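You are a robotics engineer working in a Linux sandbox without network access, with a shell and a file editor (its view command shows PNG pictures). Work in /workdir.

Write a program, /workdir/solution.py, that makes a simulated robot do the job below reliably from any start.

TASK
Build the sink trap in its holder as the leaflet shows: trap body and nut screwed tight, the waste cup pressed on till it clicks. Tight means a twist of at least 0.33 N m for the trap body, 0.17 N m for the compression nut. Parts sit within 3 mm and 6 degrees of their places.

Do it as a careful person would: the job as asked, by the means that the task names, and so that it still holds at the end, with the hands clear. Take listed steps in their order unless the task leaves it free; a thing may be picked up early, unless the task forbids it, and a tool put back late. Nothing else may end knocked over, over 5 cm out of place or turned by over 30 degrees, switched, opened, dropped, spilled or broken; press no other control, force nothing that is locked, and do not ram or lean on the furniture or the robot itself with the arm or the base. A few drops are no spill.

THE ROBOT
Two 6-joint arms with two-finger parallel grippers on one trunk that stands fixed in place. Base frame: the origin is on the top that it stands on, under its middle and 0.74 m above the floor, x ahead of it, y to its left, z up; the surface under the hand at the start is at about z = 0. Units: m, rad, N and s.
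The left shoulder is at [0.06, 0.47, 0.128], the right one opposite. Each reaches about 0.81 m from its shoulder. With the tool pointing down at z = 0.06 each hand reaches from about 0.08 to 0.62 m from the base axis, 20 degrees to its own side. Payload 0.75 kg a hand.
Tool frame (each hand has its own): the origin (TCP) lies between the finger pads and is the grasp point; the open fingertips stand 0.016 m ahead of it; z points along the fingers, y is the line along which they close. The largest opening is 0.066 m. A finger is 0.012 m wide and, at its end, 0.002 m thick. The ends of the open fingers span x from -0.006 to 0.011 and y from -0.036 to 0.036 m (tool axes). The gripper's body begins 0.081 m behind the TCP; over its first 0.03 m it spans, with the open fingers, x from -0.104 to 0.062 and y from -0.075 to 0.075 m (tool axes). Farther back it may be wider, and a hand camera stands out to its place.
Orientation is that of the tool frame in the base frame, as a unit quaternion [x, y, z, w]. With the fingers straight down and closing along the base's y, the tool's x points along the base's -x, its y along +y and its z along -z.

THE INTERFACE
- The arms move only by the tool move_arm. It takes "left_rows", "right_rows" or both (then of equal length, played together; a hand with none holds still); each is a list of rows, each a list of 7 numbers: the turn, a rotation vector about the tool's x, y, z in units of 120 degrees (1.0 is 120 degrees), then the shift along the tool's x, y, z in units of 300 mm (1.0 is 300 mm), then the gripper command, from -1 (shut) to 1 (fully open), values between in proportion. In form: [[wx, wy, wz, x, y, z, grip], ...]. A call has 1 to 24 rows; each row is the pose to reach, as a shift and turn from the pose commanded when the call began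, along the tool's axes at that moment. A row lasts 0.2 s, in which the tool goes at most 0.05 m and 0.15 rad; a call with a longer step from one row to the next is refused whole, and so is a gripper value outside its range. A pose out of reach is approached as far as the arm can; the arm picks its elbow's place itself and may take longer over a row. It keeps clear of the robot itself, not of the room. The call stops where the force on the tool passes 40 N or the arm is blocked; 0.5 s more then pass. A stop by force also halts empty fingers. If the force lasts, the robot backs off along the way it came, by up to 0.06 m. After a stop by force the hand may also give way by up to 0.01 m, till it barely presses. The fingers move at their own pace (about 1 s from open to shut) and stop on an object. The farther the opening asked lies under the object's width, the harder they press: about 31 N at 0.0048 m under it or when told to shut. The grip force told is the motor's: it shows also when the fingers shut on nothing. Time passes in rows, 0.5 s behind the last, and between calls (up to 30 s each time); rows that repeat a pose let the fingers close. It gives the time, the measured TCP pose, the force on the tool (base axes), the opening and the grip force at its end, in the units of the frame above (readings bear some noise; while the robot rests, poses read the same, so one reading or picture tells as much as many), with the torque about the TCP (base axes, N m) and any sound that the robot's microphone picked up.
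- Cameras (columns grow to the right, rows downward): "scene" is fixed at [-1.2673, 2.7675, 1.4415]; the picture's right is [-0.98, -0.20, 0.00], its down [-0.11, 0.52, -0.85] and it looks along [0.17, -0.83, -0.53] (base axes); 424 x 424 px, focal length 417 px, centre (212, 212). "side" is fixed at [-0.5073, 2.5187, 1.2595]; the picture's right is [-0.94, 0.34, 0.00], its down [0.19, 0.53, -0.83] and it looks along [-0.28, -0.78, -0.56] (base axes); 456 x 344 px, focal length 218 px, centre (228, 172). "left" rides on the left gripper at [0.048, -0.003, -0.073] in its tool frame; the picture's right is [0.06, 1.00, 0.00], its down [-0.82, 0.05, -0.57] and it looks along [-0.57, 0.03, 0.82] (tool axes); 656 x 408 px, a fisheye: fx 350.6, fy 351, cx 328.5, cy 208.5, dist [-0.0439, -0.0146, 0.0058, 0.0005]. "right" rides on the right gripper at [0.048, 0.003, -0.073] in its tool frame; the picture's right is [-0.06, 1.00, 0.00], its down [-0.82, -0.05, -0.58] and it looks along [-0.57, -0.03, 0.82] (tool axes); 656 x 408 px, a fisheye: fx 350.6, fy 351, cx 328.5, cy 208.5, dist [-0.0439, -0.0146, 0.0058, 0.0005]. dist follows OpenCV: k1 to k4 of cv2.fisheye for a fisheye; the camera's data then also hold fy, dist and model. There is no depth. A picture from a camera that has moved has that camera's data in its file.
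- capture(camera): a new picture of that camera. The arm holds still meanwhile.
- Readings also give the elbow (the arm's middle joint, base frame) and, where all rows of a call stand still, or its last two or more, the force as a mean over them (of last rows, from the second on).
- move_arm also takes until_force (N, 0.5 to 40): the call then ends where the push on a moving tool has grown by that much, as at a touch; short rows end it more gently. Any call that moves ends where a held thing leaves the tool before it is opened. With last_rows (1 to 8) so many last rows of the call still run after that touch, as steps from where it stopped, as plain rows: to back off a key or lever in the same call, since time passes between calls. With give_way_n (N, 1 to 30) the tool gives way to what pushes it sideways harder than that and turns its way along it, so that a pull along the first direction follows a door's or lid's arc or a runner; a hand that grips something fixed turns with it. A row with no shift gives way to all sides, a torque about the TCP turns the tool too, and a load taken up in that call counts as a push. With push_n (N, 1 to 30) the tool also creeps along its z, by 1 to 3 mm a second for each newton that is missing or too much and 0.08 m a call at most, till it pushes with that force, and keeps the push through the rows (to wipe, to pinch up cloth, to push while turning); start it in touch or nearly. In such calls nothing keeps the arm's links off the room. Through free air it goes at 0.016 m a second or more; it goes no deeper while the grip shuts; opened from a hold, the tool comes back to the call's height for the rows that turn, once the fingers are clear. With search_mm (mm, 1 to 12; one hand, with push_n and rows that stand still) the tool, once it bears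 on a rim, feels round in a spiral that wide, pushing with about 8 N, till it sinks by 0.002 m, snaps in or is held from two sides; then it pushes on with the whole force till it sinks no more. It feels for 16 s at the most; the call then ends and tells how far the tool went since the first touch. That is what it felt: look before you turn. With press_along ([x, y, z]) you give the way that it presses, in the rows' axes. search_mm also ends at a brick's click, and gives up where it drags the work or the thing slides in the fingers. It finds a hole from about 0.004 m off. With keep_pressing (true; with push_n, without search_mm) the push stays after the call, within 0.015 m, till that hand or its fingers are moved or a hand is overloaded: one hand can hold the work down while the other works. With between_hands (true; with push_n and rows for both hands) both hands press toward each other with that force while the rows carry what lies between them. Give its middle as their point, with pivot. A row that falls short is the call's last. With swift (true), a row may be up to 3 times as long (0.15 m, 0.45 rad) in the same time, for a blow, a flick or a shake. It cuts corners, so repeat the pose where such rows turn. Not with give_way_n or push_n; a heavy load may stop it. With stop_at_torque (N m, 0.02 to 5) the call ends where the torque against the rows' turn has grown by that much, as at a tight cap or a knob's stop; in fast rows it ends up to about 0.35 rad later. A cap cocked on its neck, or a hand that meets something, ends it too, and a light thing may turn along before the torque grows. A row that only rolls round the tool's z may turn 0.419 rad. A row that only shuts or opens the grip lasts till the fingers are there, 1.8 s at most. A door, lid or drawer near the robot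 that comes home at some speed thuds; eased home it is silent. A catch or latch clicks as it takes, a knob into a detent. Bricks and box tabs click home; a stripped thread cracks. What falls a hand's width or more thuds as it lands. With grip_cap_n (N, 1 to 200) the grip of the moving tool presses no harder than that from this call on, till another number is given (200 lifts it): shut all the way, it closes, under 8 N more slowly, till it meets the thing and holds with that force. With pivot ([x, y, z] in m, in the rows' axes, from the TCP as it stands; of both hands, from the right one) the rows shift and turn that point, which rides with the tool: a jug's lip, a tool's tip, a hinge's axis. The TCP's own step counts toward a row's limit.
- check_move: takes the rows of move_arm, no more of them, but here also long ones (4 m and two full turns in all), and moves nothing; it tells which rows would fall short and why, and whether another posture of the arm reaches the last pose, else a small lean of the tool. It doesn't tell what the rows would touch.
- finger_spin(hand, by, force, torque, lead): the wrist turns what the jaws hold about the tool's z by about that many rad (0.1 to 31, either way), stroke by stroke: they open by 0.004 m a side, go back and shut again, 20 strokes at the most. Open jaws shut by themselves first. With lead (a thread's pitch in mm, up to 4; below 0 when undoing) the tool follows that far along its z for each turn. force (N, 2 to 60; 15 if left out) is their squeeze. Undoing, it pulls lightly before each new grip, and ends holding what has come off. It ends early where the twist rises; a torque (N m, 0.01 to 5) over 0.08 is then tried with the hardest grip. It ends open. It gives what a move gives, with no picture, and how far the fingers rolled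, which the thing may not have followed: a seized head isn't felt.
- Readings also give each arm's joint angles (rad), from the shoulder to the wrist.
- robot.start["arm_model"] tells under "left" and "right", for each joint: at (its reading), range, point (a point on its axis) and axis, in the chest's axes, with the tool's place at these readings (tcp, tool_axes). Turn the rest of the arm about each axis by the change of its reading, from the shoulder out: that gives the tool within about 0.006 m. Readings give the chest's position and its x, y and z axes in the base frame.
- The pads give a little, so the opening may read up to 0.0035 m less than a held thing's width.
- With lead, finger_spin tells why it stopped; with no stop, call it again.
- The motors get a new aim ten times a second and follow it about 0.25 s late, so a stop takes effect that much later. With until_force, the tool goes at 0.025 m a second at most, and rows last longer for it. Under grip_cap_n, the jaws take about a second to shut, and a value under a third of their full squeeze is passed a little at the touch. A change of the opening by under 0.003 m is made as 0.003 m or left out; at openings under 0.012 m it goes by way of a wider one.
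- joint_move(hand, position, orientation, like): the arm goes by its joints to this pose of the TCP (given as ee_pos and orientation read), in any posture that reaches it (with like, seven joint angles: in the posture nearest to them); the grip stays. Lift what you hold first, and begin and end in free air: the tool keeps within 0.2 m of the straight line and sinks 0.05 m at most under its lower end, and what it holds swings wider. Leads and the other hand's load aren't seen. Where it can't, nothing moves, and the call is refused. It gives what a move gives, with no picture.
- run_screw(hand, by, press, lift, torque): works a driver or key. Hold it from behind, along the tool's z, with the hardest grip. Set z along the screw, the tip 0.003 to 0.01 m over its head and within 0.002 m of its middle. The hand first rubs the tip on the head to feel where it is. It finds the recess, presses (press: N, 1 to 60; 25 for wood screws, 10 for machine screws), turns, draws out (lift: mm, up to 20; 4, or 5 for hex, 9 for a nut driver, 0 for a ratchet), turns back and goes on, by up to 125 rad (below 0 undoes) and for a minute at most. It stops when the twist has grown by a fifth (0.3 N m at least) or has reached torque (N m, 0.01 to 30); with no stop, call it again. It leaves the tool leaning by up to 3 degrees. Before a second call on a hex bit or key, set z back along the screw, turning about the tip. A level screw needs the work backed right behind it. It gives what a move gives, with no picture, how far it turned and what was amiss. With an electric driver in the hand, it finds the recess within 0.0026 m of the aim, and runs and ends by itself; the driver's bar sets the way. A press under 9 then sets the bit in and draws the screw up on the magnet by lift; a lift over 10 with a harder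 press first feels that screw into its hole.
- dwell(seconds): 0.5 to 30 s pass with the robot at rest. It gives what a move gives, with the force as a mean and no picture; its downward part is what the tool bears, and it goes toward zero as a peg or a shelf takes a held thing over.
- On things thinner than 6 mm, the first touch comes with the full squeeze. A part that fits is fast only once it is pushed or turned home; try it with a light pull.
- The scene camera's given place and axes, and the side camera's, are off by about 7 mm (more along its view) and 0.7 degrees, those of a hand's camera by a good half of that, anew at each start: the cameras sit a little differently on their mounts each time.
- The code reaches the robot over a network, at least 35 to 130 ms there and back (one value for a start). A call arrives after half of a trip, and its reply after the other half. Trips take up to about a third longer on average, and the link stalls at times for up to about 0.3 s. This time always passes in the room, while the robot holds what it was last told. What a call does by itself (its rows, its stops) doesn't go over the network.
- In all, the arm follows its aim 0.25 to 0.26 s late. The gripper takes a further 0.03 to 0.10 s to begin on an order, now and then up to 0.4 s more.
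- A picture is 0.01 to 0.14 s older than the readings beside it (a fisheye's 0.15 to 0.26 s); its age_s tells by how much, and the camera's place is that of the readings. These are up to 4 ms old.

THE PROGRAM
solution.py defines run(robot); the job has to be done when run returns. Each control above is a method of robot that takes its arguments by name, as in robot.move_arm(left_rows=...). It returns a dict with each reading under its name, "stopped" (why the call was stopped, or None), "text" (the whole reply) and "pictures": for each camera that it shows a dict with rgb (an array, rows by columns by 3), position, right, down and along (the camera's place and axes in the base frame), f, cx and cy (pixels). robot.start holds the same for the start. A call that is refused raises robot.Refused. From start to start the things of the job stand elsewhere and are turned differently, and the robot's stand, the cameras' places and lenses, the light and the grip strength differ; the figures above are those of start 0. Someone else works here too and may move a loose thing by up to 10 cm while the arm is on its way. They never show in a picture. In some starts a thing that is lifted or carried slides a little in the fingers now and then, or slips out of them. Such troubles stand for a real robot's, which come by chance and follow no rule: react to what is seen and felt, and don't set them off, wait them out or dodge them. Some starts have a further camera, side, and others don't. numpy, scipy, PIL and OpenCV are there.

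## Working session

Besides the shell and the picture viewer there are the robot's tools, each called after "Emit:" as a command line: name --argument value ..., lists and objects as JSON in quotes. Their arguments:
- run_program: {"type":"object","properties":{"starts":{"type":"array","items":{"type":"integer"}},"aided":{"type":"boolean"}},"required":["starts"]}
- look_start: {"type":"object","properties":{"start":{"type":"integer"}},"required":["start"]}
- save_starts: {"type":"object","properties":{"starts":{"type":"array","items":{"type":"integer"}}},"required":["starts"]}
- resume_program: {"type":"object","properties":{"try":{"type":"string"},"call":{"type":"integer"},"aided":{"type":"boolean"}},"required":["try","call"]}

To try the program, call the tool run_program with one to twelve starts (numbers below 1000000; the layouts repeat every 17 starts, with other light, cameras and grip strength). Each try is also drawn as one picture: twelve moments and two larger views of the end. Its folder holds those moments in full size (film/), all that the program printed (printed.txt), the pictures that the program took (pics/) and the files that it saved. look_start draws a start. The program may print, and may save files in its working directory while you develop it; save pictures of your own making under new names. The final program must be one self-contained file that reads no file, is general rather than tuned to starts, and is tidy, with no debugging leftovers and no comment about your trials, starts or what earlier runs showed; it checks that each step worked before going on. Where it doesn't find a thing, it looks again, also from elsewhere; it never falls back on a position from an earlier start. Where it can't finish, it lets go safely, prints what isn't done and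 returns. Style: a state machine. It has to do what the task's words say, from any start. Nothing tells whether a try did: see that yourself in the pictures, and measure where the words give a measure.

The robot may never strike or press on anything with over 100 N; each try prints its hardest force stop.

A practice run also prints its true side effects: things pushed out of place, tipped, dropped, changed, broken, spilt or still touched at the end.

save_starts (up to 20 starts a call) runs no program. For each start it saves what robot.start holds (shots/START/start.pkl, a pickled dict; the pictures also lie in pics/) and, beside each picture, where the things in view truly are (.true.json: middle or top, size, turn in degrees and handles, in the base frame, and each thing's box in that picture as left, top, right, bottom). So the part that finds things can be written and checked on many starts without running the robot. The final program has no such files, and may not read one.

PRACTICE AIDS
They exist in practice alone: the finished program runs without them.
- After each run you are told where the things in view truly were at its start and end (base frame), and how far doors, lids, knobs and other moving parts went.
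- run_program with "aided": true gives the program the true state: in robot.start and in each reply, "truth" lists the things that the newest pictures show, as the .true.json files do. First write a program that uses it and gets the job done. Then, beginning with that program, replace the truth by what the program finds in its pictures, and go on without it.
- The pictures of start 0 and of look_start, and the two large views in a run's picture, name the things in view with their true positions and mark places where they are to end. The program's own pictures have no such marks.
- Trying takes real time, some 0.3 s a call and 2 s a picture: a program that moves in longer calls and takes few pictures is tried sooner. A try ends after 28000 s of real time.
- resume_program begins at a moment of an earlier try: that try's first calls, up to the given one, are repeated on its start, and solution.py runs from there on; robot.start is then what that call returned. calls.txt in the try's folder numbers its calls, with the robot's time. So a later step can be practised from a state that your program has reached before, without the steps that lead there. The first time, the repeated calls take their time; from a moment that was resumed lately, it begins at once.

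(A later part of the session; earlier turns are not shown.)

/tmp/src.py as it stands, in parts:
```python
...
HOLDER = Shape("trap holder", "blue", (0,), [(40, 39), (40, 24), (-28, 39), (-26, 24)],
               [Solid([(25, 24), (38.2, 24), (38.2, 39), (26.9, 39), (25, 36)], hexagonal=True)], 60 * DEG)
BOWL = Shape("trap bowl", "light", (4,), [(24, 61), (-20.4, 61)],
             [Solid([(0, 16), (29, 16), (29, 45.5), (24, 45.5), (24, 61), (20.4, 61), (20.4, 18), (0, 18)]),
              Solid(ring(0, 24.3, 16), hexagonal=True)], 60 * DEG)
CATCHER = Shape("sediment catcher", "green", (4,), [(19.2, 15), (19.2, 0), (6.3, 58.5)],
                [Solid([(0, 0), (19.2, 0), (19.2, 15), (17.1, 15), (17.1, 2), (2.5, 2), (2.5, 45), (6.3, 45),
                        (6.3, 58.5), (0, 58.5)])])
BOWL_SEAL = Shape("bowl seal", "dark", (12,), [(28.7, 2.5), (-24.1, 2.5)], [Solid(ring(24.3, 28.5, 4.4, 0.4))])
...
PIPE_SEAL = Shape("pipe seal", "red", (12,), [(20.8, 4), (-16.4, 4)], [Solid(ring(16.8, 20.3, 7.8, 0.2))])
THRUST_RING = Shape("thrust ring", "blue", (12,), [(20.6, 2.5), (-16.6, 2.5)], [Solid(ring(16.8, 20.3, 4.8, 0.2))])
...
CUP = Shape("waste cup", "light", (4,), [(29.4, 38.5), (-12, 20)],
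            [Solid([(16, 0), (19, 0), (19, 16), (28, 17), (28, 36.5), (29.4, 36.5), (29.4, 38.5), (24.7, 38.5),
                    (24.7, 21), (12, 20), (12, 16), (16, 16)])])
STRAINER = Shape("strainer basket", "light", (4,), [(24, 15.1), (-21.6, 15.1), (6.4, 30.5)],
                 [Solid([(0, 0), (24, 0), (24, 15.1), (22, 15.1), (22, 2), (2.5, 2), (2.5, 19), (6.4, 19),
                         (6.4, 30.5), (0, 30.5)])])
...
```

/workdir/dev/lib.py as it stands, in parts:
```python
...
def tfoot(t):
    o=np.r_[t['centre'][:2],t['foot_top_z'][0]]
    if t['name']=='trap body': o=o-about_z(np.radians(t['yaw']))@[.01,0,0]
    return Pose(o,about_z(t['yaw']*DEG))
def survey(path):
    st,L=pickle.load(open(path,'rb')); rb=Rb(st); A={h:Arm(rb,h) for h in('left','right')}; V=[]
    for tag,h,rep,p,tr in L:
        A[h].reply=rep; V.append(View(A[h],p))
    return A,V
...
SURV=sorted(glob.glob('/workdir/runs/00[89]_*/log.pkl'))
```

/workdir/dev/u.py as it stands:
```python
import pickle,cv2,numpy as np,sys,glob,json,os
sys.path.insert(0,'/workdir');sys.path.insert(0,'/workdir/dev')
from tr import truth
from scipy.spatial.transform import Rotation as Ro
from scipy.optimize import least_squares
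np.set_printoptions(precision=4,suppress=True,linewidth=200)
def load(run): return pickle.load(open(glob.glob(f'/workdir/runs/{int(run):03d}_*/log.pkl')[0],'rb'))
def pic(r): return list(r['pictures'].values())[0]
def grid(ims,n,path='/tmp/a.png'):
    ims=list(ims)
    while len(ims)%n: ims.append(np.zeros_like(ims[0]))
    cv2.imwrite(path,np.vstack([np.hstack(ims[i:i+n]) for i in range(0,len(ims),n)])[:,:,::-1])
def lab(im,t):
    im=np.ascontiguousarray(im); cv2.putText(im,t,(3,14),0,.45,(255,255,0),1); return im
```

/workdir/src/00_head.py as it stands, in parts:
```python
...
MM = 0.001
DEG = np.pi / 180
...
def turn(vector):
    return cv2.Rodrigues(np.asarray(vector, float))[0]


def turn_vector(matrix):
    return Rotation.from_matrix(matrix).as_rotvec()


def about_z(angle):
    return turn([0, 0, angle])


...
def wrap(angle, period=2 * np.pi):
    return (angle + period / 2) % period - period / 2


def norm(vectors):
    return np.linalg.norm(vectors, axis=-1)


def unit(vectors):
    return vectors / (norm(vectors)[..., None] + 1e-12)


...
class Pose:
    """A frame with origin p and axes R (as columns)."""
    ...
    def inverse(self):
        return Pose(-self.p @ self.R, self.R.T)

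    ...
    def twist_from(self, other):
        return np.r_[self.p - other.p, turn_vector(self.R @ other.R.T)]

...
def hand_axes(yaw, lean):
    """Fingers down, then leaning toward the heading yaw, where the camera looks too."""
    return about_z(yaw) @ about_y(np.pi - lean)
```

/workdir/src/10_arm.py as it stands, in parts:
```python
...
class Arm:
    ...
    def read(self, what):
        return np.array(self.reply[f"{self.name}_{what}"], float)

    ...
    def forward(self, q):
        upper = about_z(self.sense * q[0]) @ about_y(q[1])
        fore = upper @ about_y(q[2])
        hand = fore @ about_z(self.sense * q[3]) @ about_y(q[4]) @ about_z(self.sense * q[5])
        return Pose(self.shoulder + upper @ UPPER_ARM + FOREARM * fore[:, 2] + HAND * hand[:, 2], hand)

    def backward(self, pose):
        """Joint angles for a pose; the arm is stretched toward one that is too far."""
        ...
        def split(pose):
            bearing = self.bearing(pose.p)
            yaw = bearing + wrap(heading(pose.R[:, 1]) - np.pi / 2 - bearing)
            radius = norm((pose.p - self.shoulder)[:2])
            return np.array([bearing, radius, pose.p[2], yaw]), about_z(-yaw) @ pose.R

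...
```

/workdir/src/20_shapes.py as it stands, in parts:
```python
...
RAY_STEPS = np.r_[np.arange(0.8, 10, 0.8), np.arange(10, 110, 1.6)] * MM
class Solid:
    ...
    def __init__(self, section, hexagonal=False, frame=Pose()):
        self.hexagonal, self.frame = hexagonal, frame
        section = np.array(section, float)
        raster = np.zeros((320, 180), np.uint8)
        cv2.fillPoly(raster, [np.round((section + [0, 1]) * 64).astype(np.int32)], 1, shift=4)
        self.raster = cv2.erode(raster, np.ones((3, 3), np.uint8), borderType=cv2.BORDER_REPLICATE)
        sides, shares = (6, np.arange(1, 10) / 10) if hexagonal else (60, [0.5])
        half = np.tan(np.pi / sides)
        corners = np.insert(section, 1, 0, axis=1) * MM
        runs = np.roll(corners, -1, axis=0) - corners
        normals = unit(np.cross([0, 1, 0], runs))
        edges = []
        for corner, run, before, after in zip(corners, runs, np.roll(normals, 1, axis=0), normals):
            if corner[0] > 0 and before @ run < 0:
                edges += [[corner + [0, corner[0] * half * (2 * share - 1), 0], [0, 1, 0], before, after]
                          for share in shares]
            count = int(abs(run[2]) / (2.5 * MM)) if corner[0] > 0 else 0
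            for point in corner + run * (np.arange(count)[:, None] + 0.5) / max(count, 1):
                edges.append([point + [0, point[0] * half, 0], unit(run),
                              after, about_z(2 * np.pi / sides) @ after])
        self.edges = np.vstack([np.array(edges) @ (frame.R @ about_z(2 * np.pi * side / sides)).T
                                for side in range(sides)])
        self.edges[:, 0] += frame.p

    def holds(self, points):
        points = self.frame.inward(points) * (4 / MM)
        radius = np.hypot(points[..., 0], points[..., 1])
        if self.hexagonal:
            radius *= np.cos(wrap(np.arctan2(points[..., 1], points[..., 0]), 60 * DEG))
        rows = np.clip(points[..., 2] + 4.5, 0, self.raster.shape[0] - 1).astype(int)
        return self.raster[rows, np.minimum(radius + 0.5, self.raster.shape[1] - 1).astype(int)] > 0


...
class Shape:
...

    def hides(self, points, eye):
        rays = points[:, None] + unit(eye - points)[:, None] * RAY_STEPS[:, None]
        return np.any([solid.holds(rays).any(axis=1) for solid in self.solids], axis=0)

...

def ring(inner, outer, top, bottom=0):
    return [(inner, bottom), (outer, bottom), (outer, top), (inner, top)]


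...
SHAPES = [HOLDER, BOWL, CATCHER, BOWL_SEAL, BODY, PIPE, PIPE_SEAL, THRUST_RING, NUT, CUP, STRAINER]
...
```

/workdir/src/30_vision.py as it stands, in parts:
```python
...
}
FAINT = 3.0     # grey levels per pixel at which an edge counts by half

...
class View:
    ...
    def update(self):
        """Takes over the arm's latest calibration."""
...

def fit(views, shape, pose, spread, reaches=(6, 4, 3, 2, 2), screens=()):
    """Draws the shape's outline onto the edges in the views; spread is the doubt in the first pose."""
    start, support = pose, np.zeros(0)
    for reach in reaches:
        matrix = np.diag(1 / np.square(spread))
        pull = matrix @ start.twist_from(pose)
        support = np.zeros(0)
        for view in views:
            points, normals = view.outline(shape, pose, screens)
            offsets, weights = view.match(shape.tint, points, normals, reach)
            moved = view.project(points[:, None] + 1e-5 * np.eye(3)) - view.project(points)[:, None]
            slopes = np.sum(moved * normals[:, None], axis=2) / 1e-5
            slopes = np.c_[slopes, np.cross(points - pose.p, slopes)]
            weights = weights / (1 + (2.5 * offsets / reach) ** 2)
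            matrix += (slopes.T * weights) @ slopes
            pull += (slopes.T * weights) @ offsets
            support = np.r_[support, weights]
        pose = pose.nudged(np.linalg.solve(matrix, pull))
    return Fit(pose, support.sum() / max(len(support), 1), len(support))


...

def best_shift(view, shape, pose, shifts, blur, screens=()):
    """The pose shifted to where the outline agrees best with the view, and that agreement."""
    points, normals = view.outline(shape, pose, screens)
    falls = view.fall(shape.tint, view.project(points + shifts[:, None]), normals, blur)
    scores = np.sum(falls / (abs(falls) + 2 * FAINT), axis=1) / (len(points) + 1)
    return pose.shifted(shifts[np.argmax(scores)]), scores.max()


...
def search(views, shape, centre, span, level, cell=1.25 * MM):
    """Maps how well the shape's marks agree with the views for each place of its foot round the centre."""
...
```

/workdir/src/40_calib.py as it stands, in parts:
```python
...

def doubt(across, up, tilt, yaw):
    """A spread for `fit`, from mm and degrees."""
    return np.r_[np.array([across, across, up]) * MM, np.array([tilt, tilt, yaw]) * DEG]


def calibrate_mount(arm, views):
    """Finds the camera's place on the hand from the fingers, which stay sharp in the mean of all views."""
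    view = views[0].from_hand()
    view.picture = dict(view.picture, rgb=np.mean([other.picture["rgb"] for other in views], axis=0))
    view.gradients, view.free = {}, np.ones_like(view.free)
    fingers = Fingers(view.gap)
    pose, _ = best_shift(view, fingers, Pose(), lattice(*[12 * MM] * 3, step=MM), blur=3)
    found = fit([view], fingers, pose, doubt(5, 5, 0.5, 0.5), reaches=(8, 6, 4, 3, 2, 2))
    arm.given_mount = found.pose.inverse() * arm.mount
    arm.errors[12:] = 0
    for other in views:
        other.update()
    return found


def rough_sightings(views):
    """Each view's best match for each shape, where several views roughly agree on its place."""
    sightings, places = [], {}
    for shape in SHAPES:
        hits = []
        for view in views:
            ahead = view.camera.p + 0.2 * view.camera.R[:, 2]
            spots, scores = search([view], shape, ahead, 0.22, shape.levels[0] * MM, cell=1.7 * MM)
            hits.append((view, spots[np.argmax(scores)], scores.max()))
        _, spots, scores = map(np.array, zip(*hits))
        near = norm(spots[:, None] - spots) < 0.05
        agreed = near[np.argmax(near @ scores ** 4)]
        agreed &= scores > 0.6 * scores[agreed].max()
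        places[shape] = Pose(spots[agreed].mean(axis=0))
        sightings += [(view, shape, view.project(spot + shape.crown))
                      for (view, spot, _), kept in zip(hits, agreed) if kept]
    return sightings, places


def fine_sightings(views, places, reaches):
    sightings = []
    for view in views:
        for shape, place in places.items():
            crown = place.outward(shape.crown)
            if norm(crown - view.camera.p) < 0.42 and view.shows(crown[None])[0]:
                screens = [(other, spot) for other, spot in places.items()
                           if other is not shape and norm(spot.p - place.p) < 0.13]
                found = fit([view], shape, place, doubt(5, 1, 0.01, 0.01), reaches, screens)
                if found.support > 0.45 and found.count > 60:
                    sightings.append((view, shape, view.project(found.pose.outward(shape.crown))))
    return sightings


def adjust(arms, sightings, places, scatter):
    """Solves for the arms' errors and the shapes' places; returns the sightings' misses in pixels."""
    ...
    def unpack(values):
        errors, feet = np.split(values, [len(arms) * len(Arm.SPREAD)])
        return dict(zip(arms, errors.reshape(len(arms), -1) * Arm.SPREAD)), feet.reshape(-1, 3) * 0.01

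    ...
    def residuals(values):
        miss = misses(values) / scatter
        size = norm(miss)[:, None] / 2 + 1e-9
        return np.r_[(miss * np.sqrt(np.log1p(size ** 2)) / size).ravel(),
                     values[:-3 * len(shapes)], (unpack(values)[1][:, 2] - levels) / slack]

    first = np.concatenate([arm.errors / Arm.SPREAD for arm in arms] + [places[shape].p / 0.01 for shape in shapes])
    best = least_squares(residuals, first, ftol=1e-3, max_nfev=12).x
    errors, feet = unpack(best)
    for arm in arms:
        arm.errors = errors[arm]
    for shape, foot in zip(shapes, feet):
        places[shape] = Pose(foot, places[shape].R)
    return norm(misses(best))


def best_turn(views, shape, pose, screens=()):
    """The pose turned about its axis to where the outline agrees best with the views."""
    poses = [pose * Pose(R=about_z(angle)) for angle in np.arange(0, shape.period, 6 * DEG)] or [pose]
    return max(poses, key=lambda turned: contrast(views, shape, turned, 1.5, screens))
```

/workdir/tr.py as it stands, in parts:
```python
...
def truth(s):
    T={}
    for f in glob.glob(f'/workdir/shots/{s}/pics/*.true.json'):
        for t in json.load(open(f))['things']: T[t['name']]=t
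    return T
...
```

View /tmp/a.png

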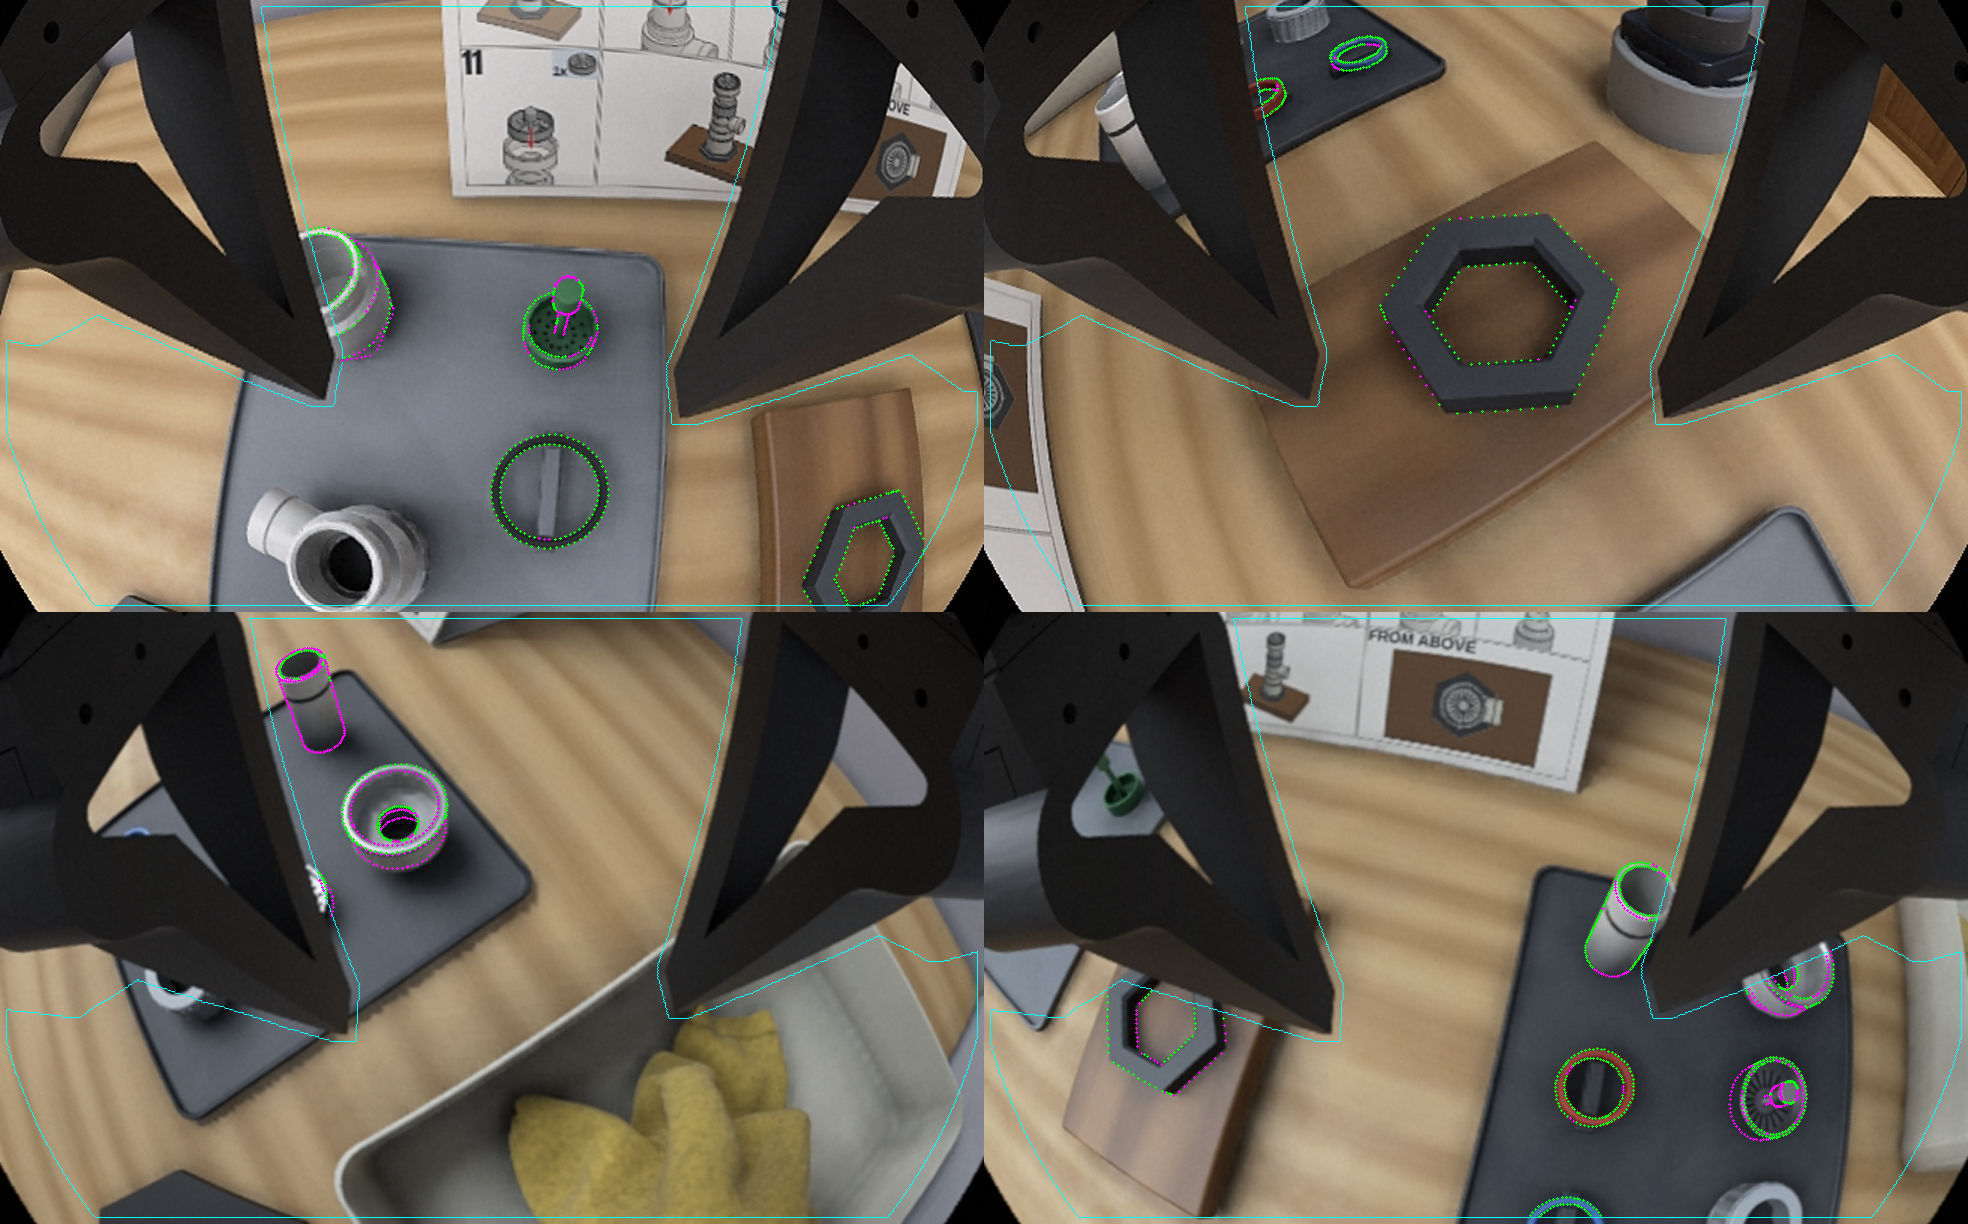

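```bash
cd /workdir && python3 - <<'E'
s=open('/workdir/src/20_shapes.py').read()
old=s[s.index("        sides, shares = (6"):s.index("    def holds")]
new='''        corners = np.insert(section, 1, 0, axis=1) * MM
        runs = np.roll(corners, -1, axis=0) - corners
        normals = unit(np.cross([0, 1, 0], runs))
        edges = []
        for corner, run, before, after in zip(corners, runs, np.roll(normals, 1, axis=0), normals):
            if corner[0] == 0:
                continue
            sides = 6 if hexagonal else max(int(2.5 * corner[0] / MM), 16)
            half = np.tan(np.pi / sides)
            level = [[corner + [0, share * half * corner[0], 0], [0, 1, 0], before, after]
                     for share in (np.linspace(-0.8, 0.8, 10) if hexagonal else [0]) if before @ run < 0]
            count = int(abs(run[2]) / (3 * MM))
            upright = [[point + [0, half * point[0], 0], unit(run), after, about_z(2 * np.pi / sides) @ after]
                       for point in (corner + run * (index + 0.5) / count for index in range(count))]
            edges += [np.reshape(level + upright, (-1, 4, 3)) @ (frame.R @ about_z(2 * np.pi * side / sides)).T
                      for side in range(sides)]
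        self.edges = np.vstack(edges)
        self.edges[:, 0] += frame.p

'''
s=s.replace(old,new)
old=s[s.index("    def hides"):s.index("def ring(")]
new='''    def hides(self, points, eye, steps=RAY_STEPS):
        rays = points[:, None] + unit(eye - points)[:, None] * steps[:, None]
        return np.any([solid.holds(rays).any(axis=1) for solid in self.solids], axis=0)

    def outline(self, eye):
        """Edge points seen from the eye, their directions, and the way in which the tint falls.

        Light parts show their shading; the others only stand out against what lies behind them.
        """
        points, along, first, second = self.edges.transpose(1, 0, 2)
        facing = [np.sum((eye - points) * normals, axis=1) > 0 for normals in (first, second)]
        contour = facing[0] != facing[1]
        drop = (first - second)[:, 2:]
        shaded = self.tint == "light"
        seen = contour | (facing[0] & (abs(drop[:, 0]) > 0.8) & shaded)
        seen[seen] = ~self.hides(points[seen], eye, RAY_STEPS if shaded else np.r_[RAY_STEPS, -RAY_STEPS])
        out = np.where(contour[:, None], first + second, (second - first) * drop)
        return points[seen], along[seen], out[seen]


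'''
s=s.replace(old,new)
open('/workdir/src/20_shapes.py','w').write(s)
E
cat > dev/t2.py <<'E'
from lib import *
for path in SURV[int(sys.argv[1]):int(sys.argv[2])]:
    s=int(path.split('start')[1].split('/')[0]); T=truth(s%17); A,V=survey(path); arms=list(A.values()); print('=== start',s); t=time.time()
    for a in arms: calibrate_mount(a,[v for v in V if v.arm is a])
    for sh in SHAPES:
        o=[]
        for v in V:
            sp,sc=search([v],sh,v.camera.p+.2*v.camera.R[:,2],.22,sh.levels[0]*MM,cell=1.7*MM); k=norm(sp-tfoot(T[sh.name]).p)<.035
            o.append('%2d/%2d'%(100*sc[k].max() if k.any() else 0,100*sc[~k].max()))
        print(sh.name[-6:],' '.join(o))
E
cd dev && python3 t2.py 3 5
```

```text
=== start 6
holder 24/ 9  0/ 8  0/ 7  0/ 9 22/ 9 34/ 8 27/10 29/ 8 32/10  0/ 8  0/10  0/ 9  0/ 8  0/12  0/11 31/ 8 16/ 8 26/10 29/ 9
p bowl 10/16 26/17 31/13  1/20  0/11  0/10  0/15  0/10  0/11  0/23  0/19  0/15  0/24  0/24  0/10  0/10  0/14  0/10  0/ 9
atcher 27/18 31/14 26/12 17/16 24/14  0/13  0/15  0/13  9/16  0/16  0/10  0/13  0/11  0/11  0/12  5/15  0/15  0/12  4/14
l seal 51/15 42/15 47/17 34/14 24/17 19/27  0/21 12/24  4/31  0/19  0/14  0/17  0/16  0/19  0/15  2/23  0/11 10/19 15/20
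p body 47/13 49/19 18/18 42/11  0/14  0/10  0/12  0/10  0/12  0/35  0/39  0/32  0/23  0/31  0/15  0/13  0/20  0/12  0/13
t pipe  0/12  0/14  0/13  0/13  0/ 9  3/10  0/20  1/ 8  0/ 9  3/27  9/21 32/19  1/22  5/31 28/25  0/ 8 16/10  0/14  0/18
e seal  0/ 8  0/ 7  0/ 6  0/ 5  0/ 8  0/ 5 19/11  0/ 6  5/ 6  0/ 5 18/ 4 55/ 6 12/ 6 51/ 7 51/ 6 16/ 8 26/ 6  0/ 6  0/ 6
t ring  0/ 8  0/ 7  0/ 7  0/ 7  0/ 8  1/ 7  5/13  2/ 7 21/ 7 51/10  1/10 35/11 42/ 7 47/13 53/ 9 25/ 8  0/ 6  0/ 7  0/ 7
on nut  0/43  0/47  0/17  0/32  0/12  0/13  0/13  0/10  0/13  0/30 28/24 43/35  9/32 29/26  0/16  0/13  0/16  0/15  0/16
te cup  0/31  0/38  0/27  0/19  0/17  0/13  0/15  0/15  0/16 48/16 45/22 19/27 47/13 52/18  0/20  0/16  0/22  0/16  0/17
basket  0/15  0/19  0/14  0/15  0/11  0/12  0/ 9  0/13  0/12 36/13 37/12 35/12 23/17 34/17  7/13  0/10  0/13  0/11  0/12
=== start 20
holder 11/ 7  0/ 8  0/10  1/ 8 18/ 7 31/10 29/ 7 27/ 8 32/ 7  0/12  0/15  0/ 9  0/ 8  0/12 16/ 9 31/10 21/ 7 27/10 32/ 9
p bowl 22/16 45/19 43/10 21/17  0/11  0/11  0/10  0/11  0/ 9  0/24  0/22  0/26  0/18  0/24  0/14  0/12  0/13  0/ 9  0/12
atcher 27/10 25/13 29/15 24/11 31/ 9 13/14  0/12  0/12 12/15  0/11  0/12  0/10  0/11  0/ 8  0/12 22/16  4/13  0/13 13/13
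l seal 48/14 23/14 47/17 44/13 47/12 42/20  0/21 34/23  7/26  0/19  0/16  0/16  0/17  0/17  0/19 16/28 13/16 10/25 41/23
p body 42/26 23/18  5/23 46/26  0/15  3/17  0/11  0/15  0/11  0/33  0/19  0/38  0/46  0/44  0/40  0/15  0/16  0/12  0/14
t pipe  0/17  0/13  0/12  0/17  0/17  0/25  0/ 9  4/12  0/11  1/16 17/18 29/14  3/26 36/16 23/19  0/14  4/12  0/10  0/14
e seal  0/ 9  0/ 6  0/11  0/ 6  0/ 7  0/ 9  4/ 7  0/ 8  0/ 8 54/ 7  0/ 4 35/ 7 45/ 7 53/ 7 55/ 7  0/ 9  2/ 7  0/ 6  0/ 6
t ring  0/ 8  0/ 6  0/ 9  0/ 8  0/ 8  0/ 7  1/ 7  0/ 8  8/ 8  3/ 7  0/11 27/ 7 53/10  6/14 19/ 8  3/ 7  0/ 8  3/ 7  0/ 7
on nut  0/39  0/23  0/19  0/40  0/15  0/18  0/13  0/14  0/12 13/28 14/21 50/27 60/23 57/28 25/20  0/17  0/17  0/14  0/20
te cup  0/30  0/27  0/24  0/26  0/18  0/17  0/14  0/18  0/15 53/18 56/18 57/29 28/31 58/28 19/24  0/17  0/22  0/17  0/17
basket  0/15  0/14  0/12  0/14  0/11  0/12  0/13  0/13  0/11 35/16  7/15 33/16 30/13 29/15 34/14  0/14  0/13  0/10  0/12
```

```bash
cd /workdir && python3 - <<'E'
s=open('/workdir/src/40_calib.py').read()
d=s[s.index("def doubt"):s.index("def calibrate_mount")]
b=s[s.index("def best_turn"):]
s=s.replace(d,'').replace(b,'')
s=s.replace('''    for shape in SHAPES:
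        hits = []''','''    for shape in (HOLDER, PIPE_SEAL, THRUST_RING, CATCHER, BOWL_SEAL, STRAINER, CUP, BOWL):
        hits = []''')
s=s.replace('''            hits.append((view''','''            scores *= vacant(spots, shape, places)
            hits.append((view''')
s=s.replace('''                screens = [(other, spot) for other, spot in places.items()
                           if other is not shape and norm(spot.p - place.p) < 0.13]
                found = fit([view], shape, place, doubt(5, 1, 0.01, 0.01), reaches, screens)
                if found.support > 0.45 and found.count > 60:''','''                found = fit([view], shape, place, doubt(5, 1, 0.01, 0.01), reaches, neighbours(shape, place, places))
                if found.support > 0.45 and found.count > 50:''')
s=s.replace('''(unpack(values)[1][:, 2] - levels) / slack]''','''(unpack(values)[1][:, 2] - levels) / slack, (values - first) / 100]''')
s=s.replace('''        arm.errors = errors[arm]
''','''        arm.errors = errors[arm]
''')
s+='''def calibrate(arms, views):
    """Calibrates the arms on the views; returns the places of the shapes that they show."""
    for arm in arms:
        calibrate_mount(arm, [view for view in views if view.arm is arm])
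    sightings, places = rough_sightings(views)
    for scatter, reaches in ((3, (8, 5, 3, 2)), (1, (3, 2, 2)), (0.4, None)):
        misses = adjust(arms, sightings, places, scatter)
        for view in views:
            view.update()
        if scatter == 1:
            for shape in SHAPES:
                centre, span = (places[shape].p, 0.06) if shape in places else (TABLE_MIDDLE, TABLE_SPAN)
                found = find(views, shape, centre, span, places)
                print(shape.name, found and (round(found.support, 2), found.count), end='; ')
                if found:
                    places[shape] = found.pose
        if reaches:
            sightings = fine_sightings(views, places, reaches)
    print(len(misses), np.percentile(misses, [50, 80, 100]))
    return places
'''
open('/workdir/src/40_calib.py','w').write(s)
v=open('/workdir/src/30_vision.py').read()
v=v.replace("def fit(views",d+"def fit(views").replace("def best_shift",b+"\n\ndef best_shift")
v=v.replace("FAINT = 3.0","TABLE_MIDDLE, TABLE_SPAN = np.array([0.3, 0.05, 0.0]), 0.55\nFAINT = 3.0")
v+='''

def neighbours(shape, place, places):
    return [(other, spot) for other, spot in places.items() if other is not shape and norm((spot.p - place.p)[:2]) < 0.13]


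def vacant(spots, shape, places):
    """Which spots no other shape takes up."""
    return np.all([norm((spots - place.p)[:, :2]) > 0.03 for other, place in places.items() if other is not shape],
                  axis=0)


def find(views, shape, centre, span, places, levels=None):
    """The best fit of the upright shape within span of the centre, or None."""
    fits = []
    for level in levels or shape.levels:
        spots, scores = search(views, shape, centre, span + shape.radius, level * MM)
        scores *= vacant(spots, shape, places)
        for _ in range(2):
            pose = Pose(spots[np.argmax(scores)])
            if scores.max() > 0.15:
                near = [view for view in views if norm(view.camera.p - pose.p) < 0.38]
                screens = neighbours(shape, pose, places)
                pose = best_turn(near, shape, pose, screens)
                fits.append(fit(near, shape, pose, doubt(3, 3, 0.01, 5 if shape.period else 0.01), screens=screens))
            scores *= norm(spots - pose.p) > 0.02
    best = max(fits, key=lambda found: found.support, default=None)
    return best if best and best.support > 0.35 and best.count > 40 else None
'''
open('/workdir/src/30_vision.py','w').write(v)
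E
cat > dev/t1.py <<'E'
from lib import *
for path in SURV[int(sys.argv[1]):int(sys.argv[2])]:
    s=int(path.split('start')[1].split('/')[0]); T=truth(s%17); A,V=survey(path); arms=list(A.values()); print('=== start',s); t=time.time()
    P=calibrate(arms,V); print('t',time.time()-t)
    for a in arms: print((a.errors/np.r_[[DEG]*6,[MM]*3,[DEG]*3,[MM]*3,[DEG]*3]).round(1))
    X=np.array([P[sh].p for sh in P]);Y=np.array([tfoot(T[sh.name]).p for sh in P])
    f=least_squares(lambda x:(Y@about_z(x[2]).T+[x[0],x[1],0]-X).ravel()/MM,np.zeros(3),loss='cauchy')
    print(f.x*[1000,1000,57],' '.join(f"{sh.name[-4:]}{-e.round(1)}"+(f"{wrap(P[sh].yaw-f.x[2]-T[sh.name]['yaw']*DEG,sh.period)/DEG:.1f}" if sh.period else '') for sh,e in zip(P,f.fun.reshape(-1,3))))
E
cd dev && export OMP_NUM_THREADS=1 OPENBLAS_NUM_THREADS=1 && (python3 t1.py 0 5 > /tmp/o1 2>&1 & python3 t1.py 5 10 > /tmp/o2 2>&1; wait; cat /tmp/o1 /tmp/o2)
```

```text
=== start 1
trap holder (np.float64(0.58), 1277); trap bowl (np.float64(0.68), 1209); sediment catcher (np.float64(0.6), 543); bowl seal (np.float64(0.77), 1059); trap body (np.float64(0.49), 916); inlet pipe (np.float64(0.71), 807); pipe seal (np.float64(0.82), 640); thrust ring (np.float64(0.79), 369); compression nut (np.float64(0.68), 488); waste cup (np.float64(0.44), 845); strainer basket (np.float64(0.57), 735); 61 [0.2551 0.4389 0.7544]
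t 24.43633794784546
[ 0.8  0.  -0.4 -2.7 -1.7  1.  -1.2 -2.5 -0.1  0.3  0.3 -0.  -0.2  0.1 -0.   0.2  0.  -0. ]
[ 0.4 -0.  -0.4 -1.9 -0.6  1.8  1.2  2.5 -0.8 -0.3 -0.   0.  -0.1  0.1 -0.1 -0.  -0.   0. ]
[ 5.4779  0.0985 -0.0623] lder[ 0.3 -0.3 -0.1]-0.3 seal[ 0.2 -0.3  0.1] ring[ 0.   0.3 -0. ] cher[-0.1  0.1  0.7] seal[-0.2 -0.3 -0.3] sket[-0.4 -0.2  0.1]  cup[-0.1 -0.  -0.1] bowl[-0.4  0.  -0.3]-0.1 body[ 0.4  0.1 -0.2]0.2 pipe[ 0.1  0.4 -0.1]  nut[ 0.2  0.2 -0.5]
=== start 2
trap holder (np.float64(0.65), 1216); trap bowl (np.float64(0.63), 500); sediment catcher (np.float64(0.58), 588); bowl seal (np.float64(0.77), 1018); trap body (np.float64(0.47), 937); inlet pipe (np.float64(0.6), 398); pipe seal (np.float64(0.73), 523); thrust ring (np.float64(0.79), 323); compression nut (np.float64(0.65), 1050); waste cup (np.float64(0.43), 1089); strainer basket (np.float64(0.56), 947); 58 [0.25   0.4284 0.703 ]
t 23.077316522598267
[ 1.  -0.1 -0.1 -3.3  0.5 -2.3 -2.9 -1.2 -1.6  0.1  0.2 -0.  -0.2  0.1 -0.   0.2 -0.   0. ]
[-0.4 -0.  -0.1  0.8  2.5  0.8  2.9  1.2  0.5 -0.1  0.1 -0.  -0.2  0.1  0.  -0.1  0.1  0. ]
[-4.4234  1.2446  0.0007] lder[ 0.5  0.5 -0.1]-0.3 seal[ 0.5  0.5 -0.1] ring[-0.3 -0.2  0.1] cher[0.7 0.4 0.5] seal[ 0.3 -0.1 -0.4] sket[-0.3 -0.3  0. ]  cup[ 0.3 -0.2  0. ] bowl[-0.9 -0.5 -0. ]2.4 body[-0.2  0.1 -1.6]107.1 pipe[-0.3  0.2 -0. ]  nut[-0.3 -0.2 -0.6]
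=== start 4
trap holder (np.float64(0.44), 1130); trap bowl (np.float64(0.65), 804); sediment catcher (np.float64(0.56), 425); bowl seal (np.float64(0.73), 976); trap body (np.float64(0.52), 1081); inlet pipe (np.float64(0.62), 624); pipe seal (np.float64(0.73), 670); thrust ring (np.float64(0.82), 645); compression nut (np.float64(0.58), 465); waste cup (np.float64(0.4), 1097); strainer basket (np.float64(0.55), 641); 59 [0.2871 0.5288 1.1758]
t 20.566359996795654
[-0.5 -0.4 -0.1  0.7  1.9 -0.   0.8  0.6 -0.4  0.2  0.4  0.  -0.   0.1 -0.   0.2 -0.  -0. ]
[ 0.  -0.4 -0.9  0.8  1.7  2.  -0.8 -0.6 -3.8  0.1  0.4 -0.  -0.1  0.  -0.1 -0.1 -0.1  0. ]
[-3.646   0.7669  0.1864] lder[-0.4 -0.5 -0.1]-0.2 seal[-0.2  0.5 -0. ] ring[-0.4  0.1 -0. ] cher[ 0.9 -0.5  0.3] seal[ 0.3  0.4 -0.1] sket[ 0.3 -0.4  0. ]  cup[0.2 0.1 0. ] bowl[-0.2  0.3 -0.1]0.5 body[-0.1 -0.2  0.2]0.4 pipe[0.2 0.6 0.1]  nut[-0.3 -0.3 -1.7]
=== start 6
trap holder (np.float64(0.55), 1256); trap bowl (np.float64(0.65), 517); sediment catcher (np.float64(0.54), 357); bowl seal (np.float64(0.73), 1001); trap body (np.float64(0.49), 1037); inlet pipe (np.float64(0.59), 409); pipe seal (np.float64(0.7), 415); thrust ring (np.float64(0.81), 584); compression nut (np.float64(0.57), 488); waste cup (np.float64(0.38), 1161); strainer basket (np.float64(0.52), 935); 50 [0.2291 0.4011 1.1182]
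t 20.50508403778076
[-0.5 -0.6 -0.4  3.5  0.2  0.8  0.3  1.6 -3.9 -0.3  0.3  0.  -0.1 -0.   0.   0.2  0.  -0. ]
[-0.3 -0.1 -0.2 -0.3  1.9  1.2 -0.3 -1.6 -1.6 -0.3  0.1 -0.  -0.1  0.1 -0.1 -0.1 -0.1  0. ]
[-2.2545 -1.2005 -0.4754] lder[-0.  -0.2  0. ]-0.4 seal[-0.2  0.4  0. ] ring[ 0.1 -0.1 -0.1] cher[0.4 0.1 0.2] seal[ 0.   0.  -0.1] sket[ 0.2  0.4 -0. ]  cup[-0.4  0.2 -0. ] bowl[-0.5 -0.1 -0. ]1.7 body[ 0.3 -0.5 -1.1]0.4 pipe[-1.4 -0.4 -0. ]  nut[1.  0.1 0.5]
=== start 20
trap holder (np.float64(0.64), 1274); trap bowl (np.float64(0.67), 758); sediment catcher (np.float64(0.6), 450); bowl seal (np.float64(0.74), 1074); trap body (np.float64(0.48), 991); inlet pipe (np.float64(0.63), 400); pipe seal (np.float64(0.74), 557); thrust ring (np.float64(0.81), 337); compression nut (np.float64(0.6), 675); waste cup (np.float64(0.48), 1300); strainer basket (np.float64(0.57), 865); 57 [0.2893 0.3841 0.748 ]
t 22.215681552886963
[ 1.1  0.3 -0.5 -3.8 -1.9 -1.2 -1.8 -1.8 -0.3  0.3  0.  -0.  -0.   0.1 -0.1  0.2  0.   0. ]
[ 0.5  0.1  0.1 -1.5 -1.4  0.8  1.8  1.8  1.6 -0.2  0.2  0.  -0.1  0.   0.  -0.1 -0.   0. ]
[ 6.0527  0.9779 -0.0537] lder[ 0.2 -0.1 -0.1]0.3 seal[-0.  -0.1  0.1] ring[ 0.1 -0.1  0.1] cher[1.  0.1 0.5] seal[-0.2  0.2 -0.2] sket[-0.3  0.  -0.1]  cup[ 0.7 -0.1  0.1] bowl[-0.   1.  -0.2]-25.7 body[-0.3  0.5 -0.5]0.9 pipe[-0.1 -0.5 -0.2]  nut[-0.4 -0.5 -1. ]
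=== start 25
trap holder (np.float64(0.6), 1238); trap bowl (np.float64(0.7), 963); sediment catcher (np.float64(0.57), 593); bowl seal (np.float64(0.74), 1094); trap body (np.float64(0.47), 1030); inlet pipe (np.float64(0.6), 882); pipe seal (np.float64(0.75), 770); thrust ring (np.float64(0.82), 525); compression nut (np.float64(0.66), 724); waste cup (np.float64(0.42), 831); strainer basket (np.float64(0.58), 933); 62 [0.2076 0.3631 1.4355]
t 18.747223138809204
[-0.3  0.4  1.2  0.1 -0.6  1.   0.5  0.8  5.3  0.2 -0.3  0.  -0.1  0.1 -0.   0.1  0.  -0. ]
[-0.1 -0.  -0.8  1.4  0.1  1.2 -0.5 -0.8 -2.5 -0.   0.2 -0.  -0.1  0.1 -0.  -0.1  0.1  0. ]
[-0.2491 -0.038   0.45  ] lder[ 0.7 -0.2 -0.2]-0.1 seal[ 0.2  0.1 -0. ] ring[-0.5 -0.2  0.1] cher[ 0.2 -0.   0.3] seal[ 0.1  0.2 -0.1] sket[-0.3 -0.3 -0. ]  cup[0.6 0.3 0. ] bowl[ 0.1 -0.1 -0.1]-1.0 body[-0.4 -0.2  0.8]-1.7 pipe[-0.9  0.1 -0.1]  nut[ 0.1  0.3 -1.5]
=== start 26
trap holder (np.float64(0.58), 1325); trap bowl (np.float64(0.63), 604); sediment catcher (np.float64(0.51), 627); bowl seal (np.float64(0.71), 1193); trap body (np.float64(0.47), 386); inlet pipe (np.float64(0.48), 598); pipe seal (np.float64(0.74), 676); thrust ring (np.float64(0.79), 642); compression nut (np.float64(0.53), 663); waste cup (np.float64(0.38), 1071); strainer basket (np.float64(0.48), 888); 58 [0.2438 0.3922 1.9271]
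t 20.42170476913452
[ 0.2 -0.1 -0.4 -1.1 -1.5 -2.4 -2.4  0.1 -1.9  0.   0.1 -0.  -0.1  0.  -0.   0.2 -0.1  0. ]
[-0.8 -0.3 -0.   2.8 -1.2  4.6  2.4 -0.1 -1.3 -0.3 -0.1 -0.   0.   0.1 -0.1 -0.2 -0.   0. ]
[5.1137 1.7835 0.1183] lder[ 0.4  0.3 -0.1]0.4 seal[-0.1  0.7  0.1] ring[ 0.6 -0.2  0.2] cher[ 0.3 -0.2  0.3] seal[-0.  -0.1 -0.1] sket[ 0.1 -0.1  0. ]  cup[-0.3 -0.2 -0. ] bowl[-0.3 -0.6 -0. ]1.4 body[-0.3 -2.2  2. ]0.0 pipe[ 0.1  0.5 -0.2]  nut[-0.4  0.8 -1.8]
=== start 27
trap holder (np.float64(0.46), 1263); trap bowl (np.float64(0.68), 763); sediment catcher (np.float64(0.62), 508); bowl seal (np.float64(0.75), 1109); trap body (np.float64(0.52), 900); inlet pipe (np.float64(0.65), 803); pipe seal (np.float64(0.78), 653); thrust ring (np.float64(0.8), 517); compression nut (np.float64(0.63), 642); waste cup (np.float64(0.49), 986); strainer basket (np.float64(0.58), 851); 64 [0.2175 0.4219 0.8878]
t 21.54102325439453
[ 0.4 -0.3 -0.2 -1.7 -0.9  4.1 -2.7  1.2 -0.5  0.1  0.4 -0.  -0.1  0.1 -0.   0.2 -0.1 -0. ]
[-1.  -0.1 -0.3  3.9  0.5  2.5  2.7 -1.2  0.  -0.1 -0.  -0.   0.   0.1 -0.  -0.2  0.1  0. ]
Traceback (most recent call last):
  File "/workdir/dev/t1.py", line 6, in <module>
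    X=np.array([P[sh].p for sh in P]);Y=np.array([tfoot(T[sh.name]).p for sh in P])
                                                        ~^^^^^^^^^
KeyError: 'thrust ring'
```

```bash
cd /workdir/dev && cat > t3.py <<'E'
from lib import *
st,L=pickle.load(open(SURV[4],'rb')); tag,h,rep,p,tr=L[7]
print({k:v for k,v in rep.items() if not k.startswith('right') and k!='text'}); print(rep['text'][:600]); print({k:(list(v) if hasattr(v,'__len__') and k!='model' else v) for k,v in p.items() if k!='rgb'})
A,V=survey(SURV[4])
for v in V[:10]:
    p=v.picture; c=Pose(p['position'],turn(turn_vector(np.c_[p['right'],p['down'],p['along']])))
    print(((c*v.arm.given_mount.inverse()).twist_from(v.reading)/np.r_[[MM]*3,[DEG]*3]).round(2),(v.arm.forward(v.joints).twist_from(v.reading)/np.r_[[MM]*3,[DEG]*3]).round(2))
WIDE=[(0.27,0.28,0,-15),(0.30,0.40,-60,-15),(0.30,0.24,70,-20),(0.24,0.24,100,-15),(0.28,0.25,-90,0),(0.22,0.10,-20,-10)]
for k in (4,5):
  A,V=survey(SURV[k])
  for a in A.values():
    vs=[v for v in V if v.arm is a]; q0=None
    for v,(x,y,yaw,lean) in zip(vs,WIDE):
        q=a.backward(Pose([x,y*a.side,.2],hand_axes(yaw*DEG*a.side,lean*DEG)))
        if q0 is not None: print(a.name,((q-q0)/DEG).round(0),((q-v.joints)/DEG).round(2))
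        q0=q
E
python3 t3.py
```

```text
{'stopped': None, 'clock': 30.6, 'left_ee_pos': [0.1285, 0.1052, 0.13], 'left_orientation': [0.185, 0.983, 0.001, 0.005], 'left_wrist_force': [-0.5, 4.0, 0.9], 'left_mean force': [-1.09, 5.34, -0.71], 'left_wrist_torque': [0.09, 0.04, 0.02], 'left_finger_gap': 0.066, 'left_grasp_force': 0.1, 'left_joint angles': [1.389, 0.086, 0.0, 1.796, -0.009, 1.257, 1.021], 'left_elbow': [0.0749, 0.3862, 0.422], "left joints allow a turn about the tool's z of": [4.014, -1.92], 'chest position': [-0.0, -0.0, 0.128], 'chest axes': [[1.0, 0.0, 0.0], [0.0, 1.0, 0.0], [0.0, 0.0, 1.0]], 'pictures': {}}
clock: 30.6
left_ee_pos: [0.1285, 0.1052, 0.13]
left_orientation: [0.185, 0.983, 0.001, 0.005]
left_wrist_force: [-0.5, 4.0, 0.9]
left_mean force: [-1.09, 5.34, -0.71]
left_wrist_torque: [0.09, 0.04, 0.02]
left_finger_gap: 0.066
left_grasp_force: 0.1
left_joint angles: [1.389, 0.086, 0.0, 1.796, -0.009, 1.257, 1.021]
left_elbow: [0.0749, 0.3862, 0.422]
right_ee_pos: [0.2686, -0.2814, 0.1998]
right_orientation: [0.0, 0.991, 0.004, -0.131]
right_wrist_force: [0.7, 0.9, -0.3]
right_mean force: [1.62, 0.86, 0.07]
right_wrist_torque: [0.0, 0.0, 0.02]
right_finger_gap: 0.066
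right_grasp_force: 0.0
r
{'position': [np.float64(0.0833), np.float64(0.1202), np.float64(0.2025)], 'right': [np.float64(0.3066), np.float64(0.9518), np.float64(0.002)], 'down': [np.float64(0.7727), np.float64(-0.25), np.float64(0.5835)], 'along': [np.float64(0.5559), np.float64(-0.1774), np.float64(-0.8121)], 'f': 350.6, 'cx': 328.5, 'cy': 208.5, 'fy': 351.0, 'dist': [np.float64(-0.0439), np.float64(-0.0146), np.float64(0.0058), np.float64(0.0005)], 'model': 'fisheye', 'age_s': 0.188}
[ 0.21 -0.15  0.3   0.08  0.02  0.08] [-0.38 -0.24 -0.25  0.05  0.13  0.01]
[ 0.34  0.7   0.47 -0.   -0.04  0.03] [-0.04  0.03 -0.14 -0.01  0.06 -0.02]
[ 0.79 -0.85  0.38 -0.02  0.04 -0.08] [-0.04  0.01  0.1   0.03 -0.04 -0.14]
[ 1.32 -0.79  0.39 -0.06 -0.   -0.03] [ 0.29 -0.11  0.1   0.05 -0.07 -0.04]
[ 0.61  1.2  -0.01  0.05 -0.1  -0.  ] [-0.25 -0.1  -0.08  0.02 -0.06 -0.07]
[-0.14  0.34  0.15 -0.01  0.04 -0.01] [-0.61  0.23 -0.34  0.03  0.15 -0.15]
[ 1.34  1.14 -0.11 -0.01 -0.13  0.01] [-0.02 -0.15  0.02  0.04  0.02 -0.04]
[ 0.11  0.4   0.06 -0.01  0.03  0.07] [ 0.29  0.07  0.13 -0.07  0.07  0.07]
[ 0.58  0.85  0.13  0.02 -0.09 -0.01] [-0.05 -0.15  0.29 -0.08  0.04 -0.05]
[ 0.13  0.32 -0.27  0.05 -0.07  0.16] [-0.08  0.16 -0.46  0.05 -0.06  0.11]
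left [-13.  -6.   7. -18.  -0. -72.] [ 0.15  0.07 -0.35 -0.6   0.08  0.01]
left [  9.   4.  -3.  29. -17. 135.] [ 0.1  -0.38  0.03 -0.09  0.03  0.27]
left [ 14. -12.  10. -11.  -7.  46.] [ 0.19 -0.14 -0.29 -0.24  0.42  0.38]
left [  -1.   12.  -12.   -9.   13. -189.] [-0.21 -0.3   0.04  0.17  0.06 -0.08]
left [ 18.  22. -27.   7.  12.  88.] [-0.19  0.37 -0.48  0.27  0.03  0.09]
right [-13.  -6.   7. -18.  -0. -72.] [ 0.15 -0.16  0.05 -0.83  0.08  0.41]
right [  9.   4.  -3.  29. -17. 135.] [ 0.5  -0.04  0.03 -0.38 -0.2   0.5 ]
right [ 14. -12.  10. -11.  -7.  46.] [ 0.54  0.26 -0.12 -0.47  0.2   0.38]
right [  -1.   12.  -12.   -9.   13. -189.] [ 0.02 -0.07 -0.19 -0.17  0.11 -0.08]
right [ 18.  22. -27.   7.  12.  88.] [-0.08  0.88 -0.76  0.27  0.03  0.26]
left [-13.  -6.   7. -18.  -0. -72.] [ 0.67 -0.58  0.34 -1.   -0.13  0.53]
left [  9.   4.  -3.  29. -17. 135.] [ 0.69 -0.17 -0.14 -0.67 -0.19  0.69]
left [ 14. -12.  10. -11.  -7.  46.] [ 0.73 -0.15  0.16 -0.53  0.04  0.8 ]
left [  -1.   12.  -12.   -9.   13. -189.] [ 0.21 -0.37  0.15 -0.29 -0.04  0.39]
left [ 18.  22. -27.   7.  12.  88.] [-0.35  0.99 -1.34  0.28  0.56 -0.3 ]
right [-13.  -6.   7. -18.  -0. -72.] [ 0.04 -0.47  0.16 -0.72  0.1  -0.04]
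right [  9.   4.  -3.  29. -17. 135.] [ 0.29 -0.4   0.03 -0.1   0.1   0.52]
right [ 14. -12.  10. -11.  -7.  46.] [-0.19 -0.27  0.28  0.15  0.16 -0.06]
right [  -1.   12.  -12.   -9.   13. -189.] [-0.31 -0.6   0.33  0.11 -0.15 -0.41]
right [ 18.  22. -27.   7.  12.  88.] [-0.47 -0.04 -0.08  0.68  0.05 -0.3 ]
```

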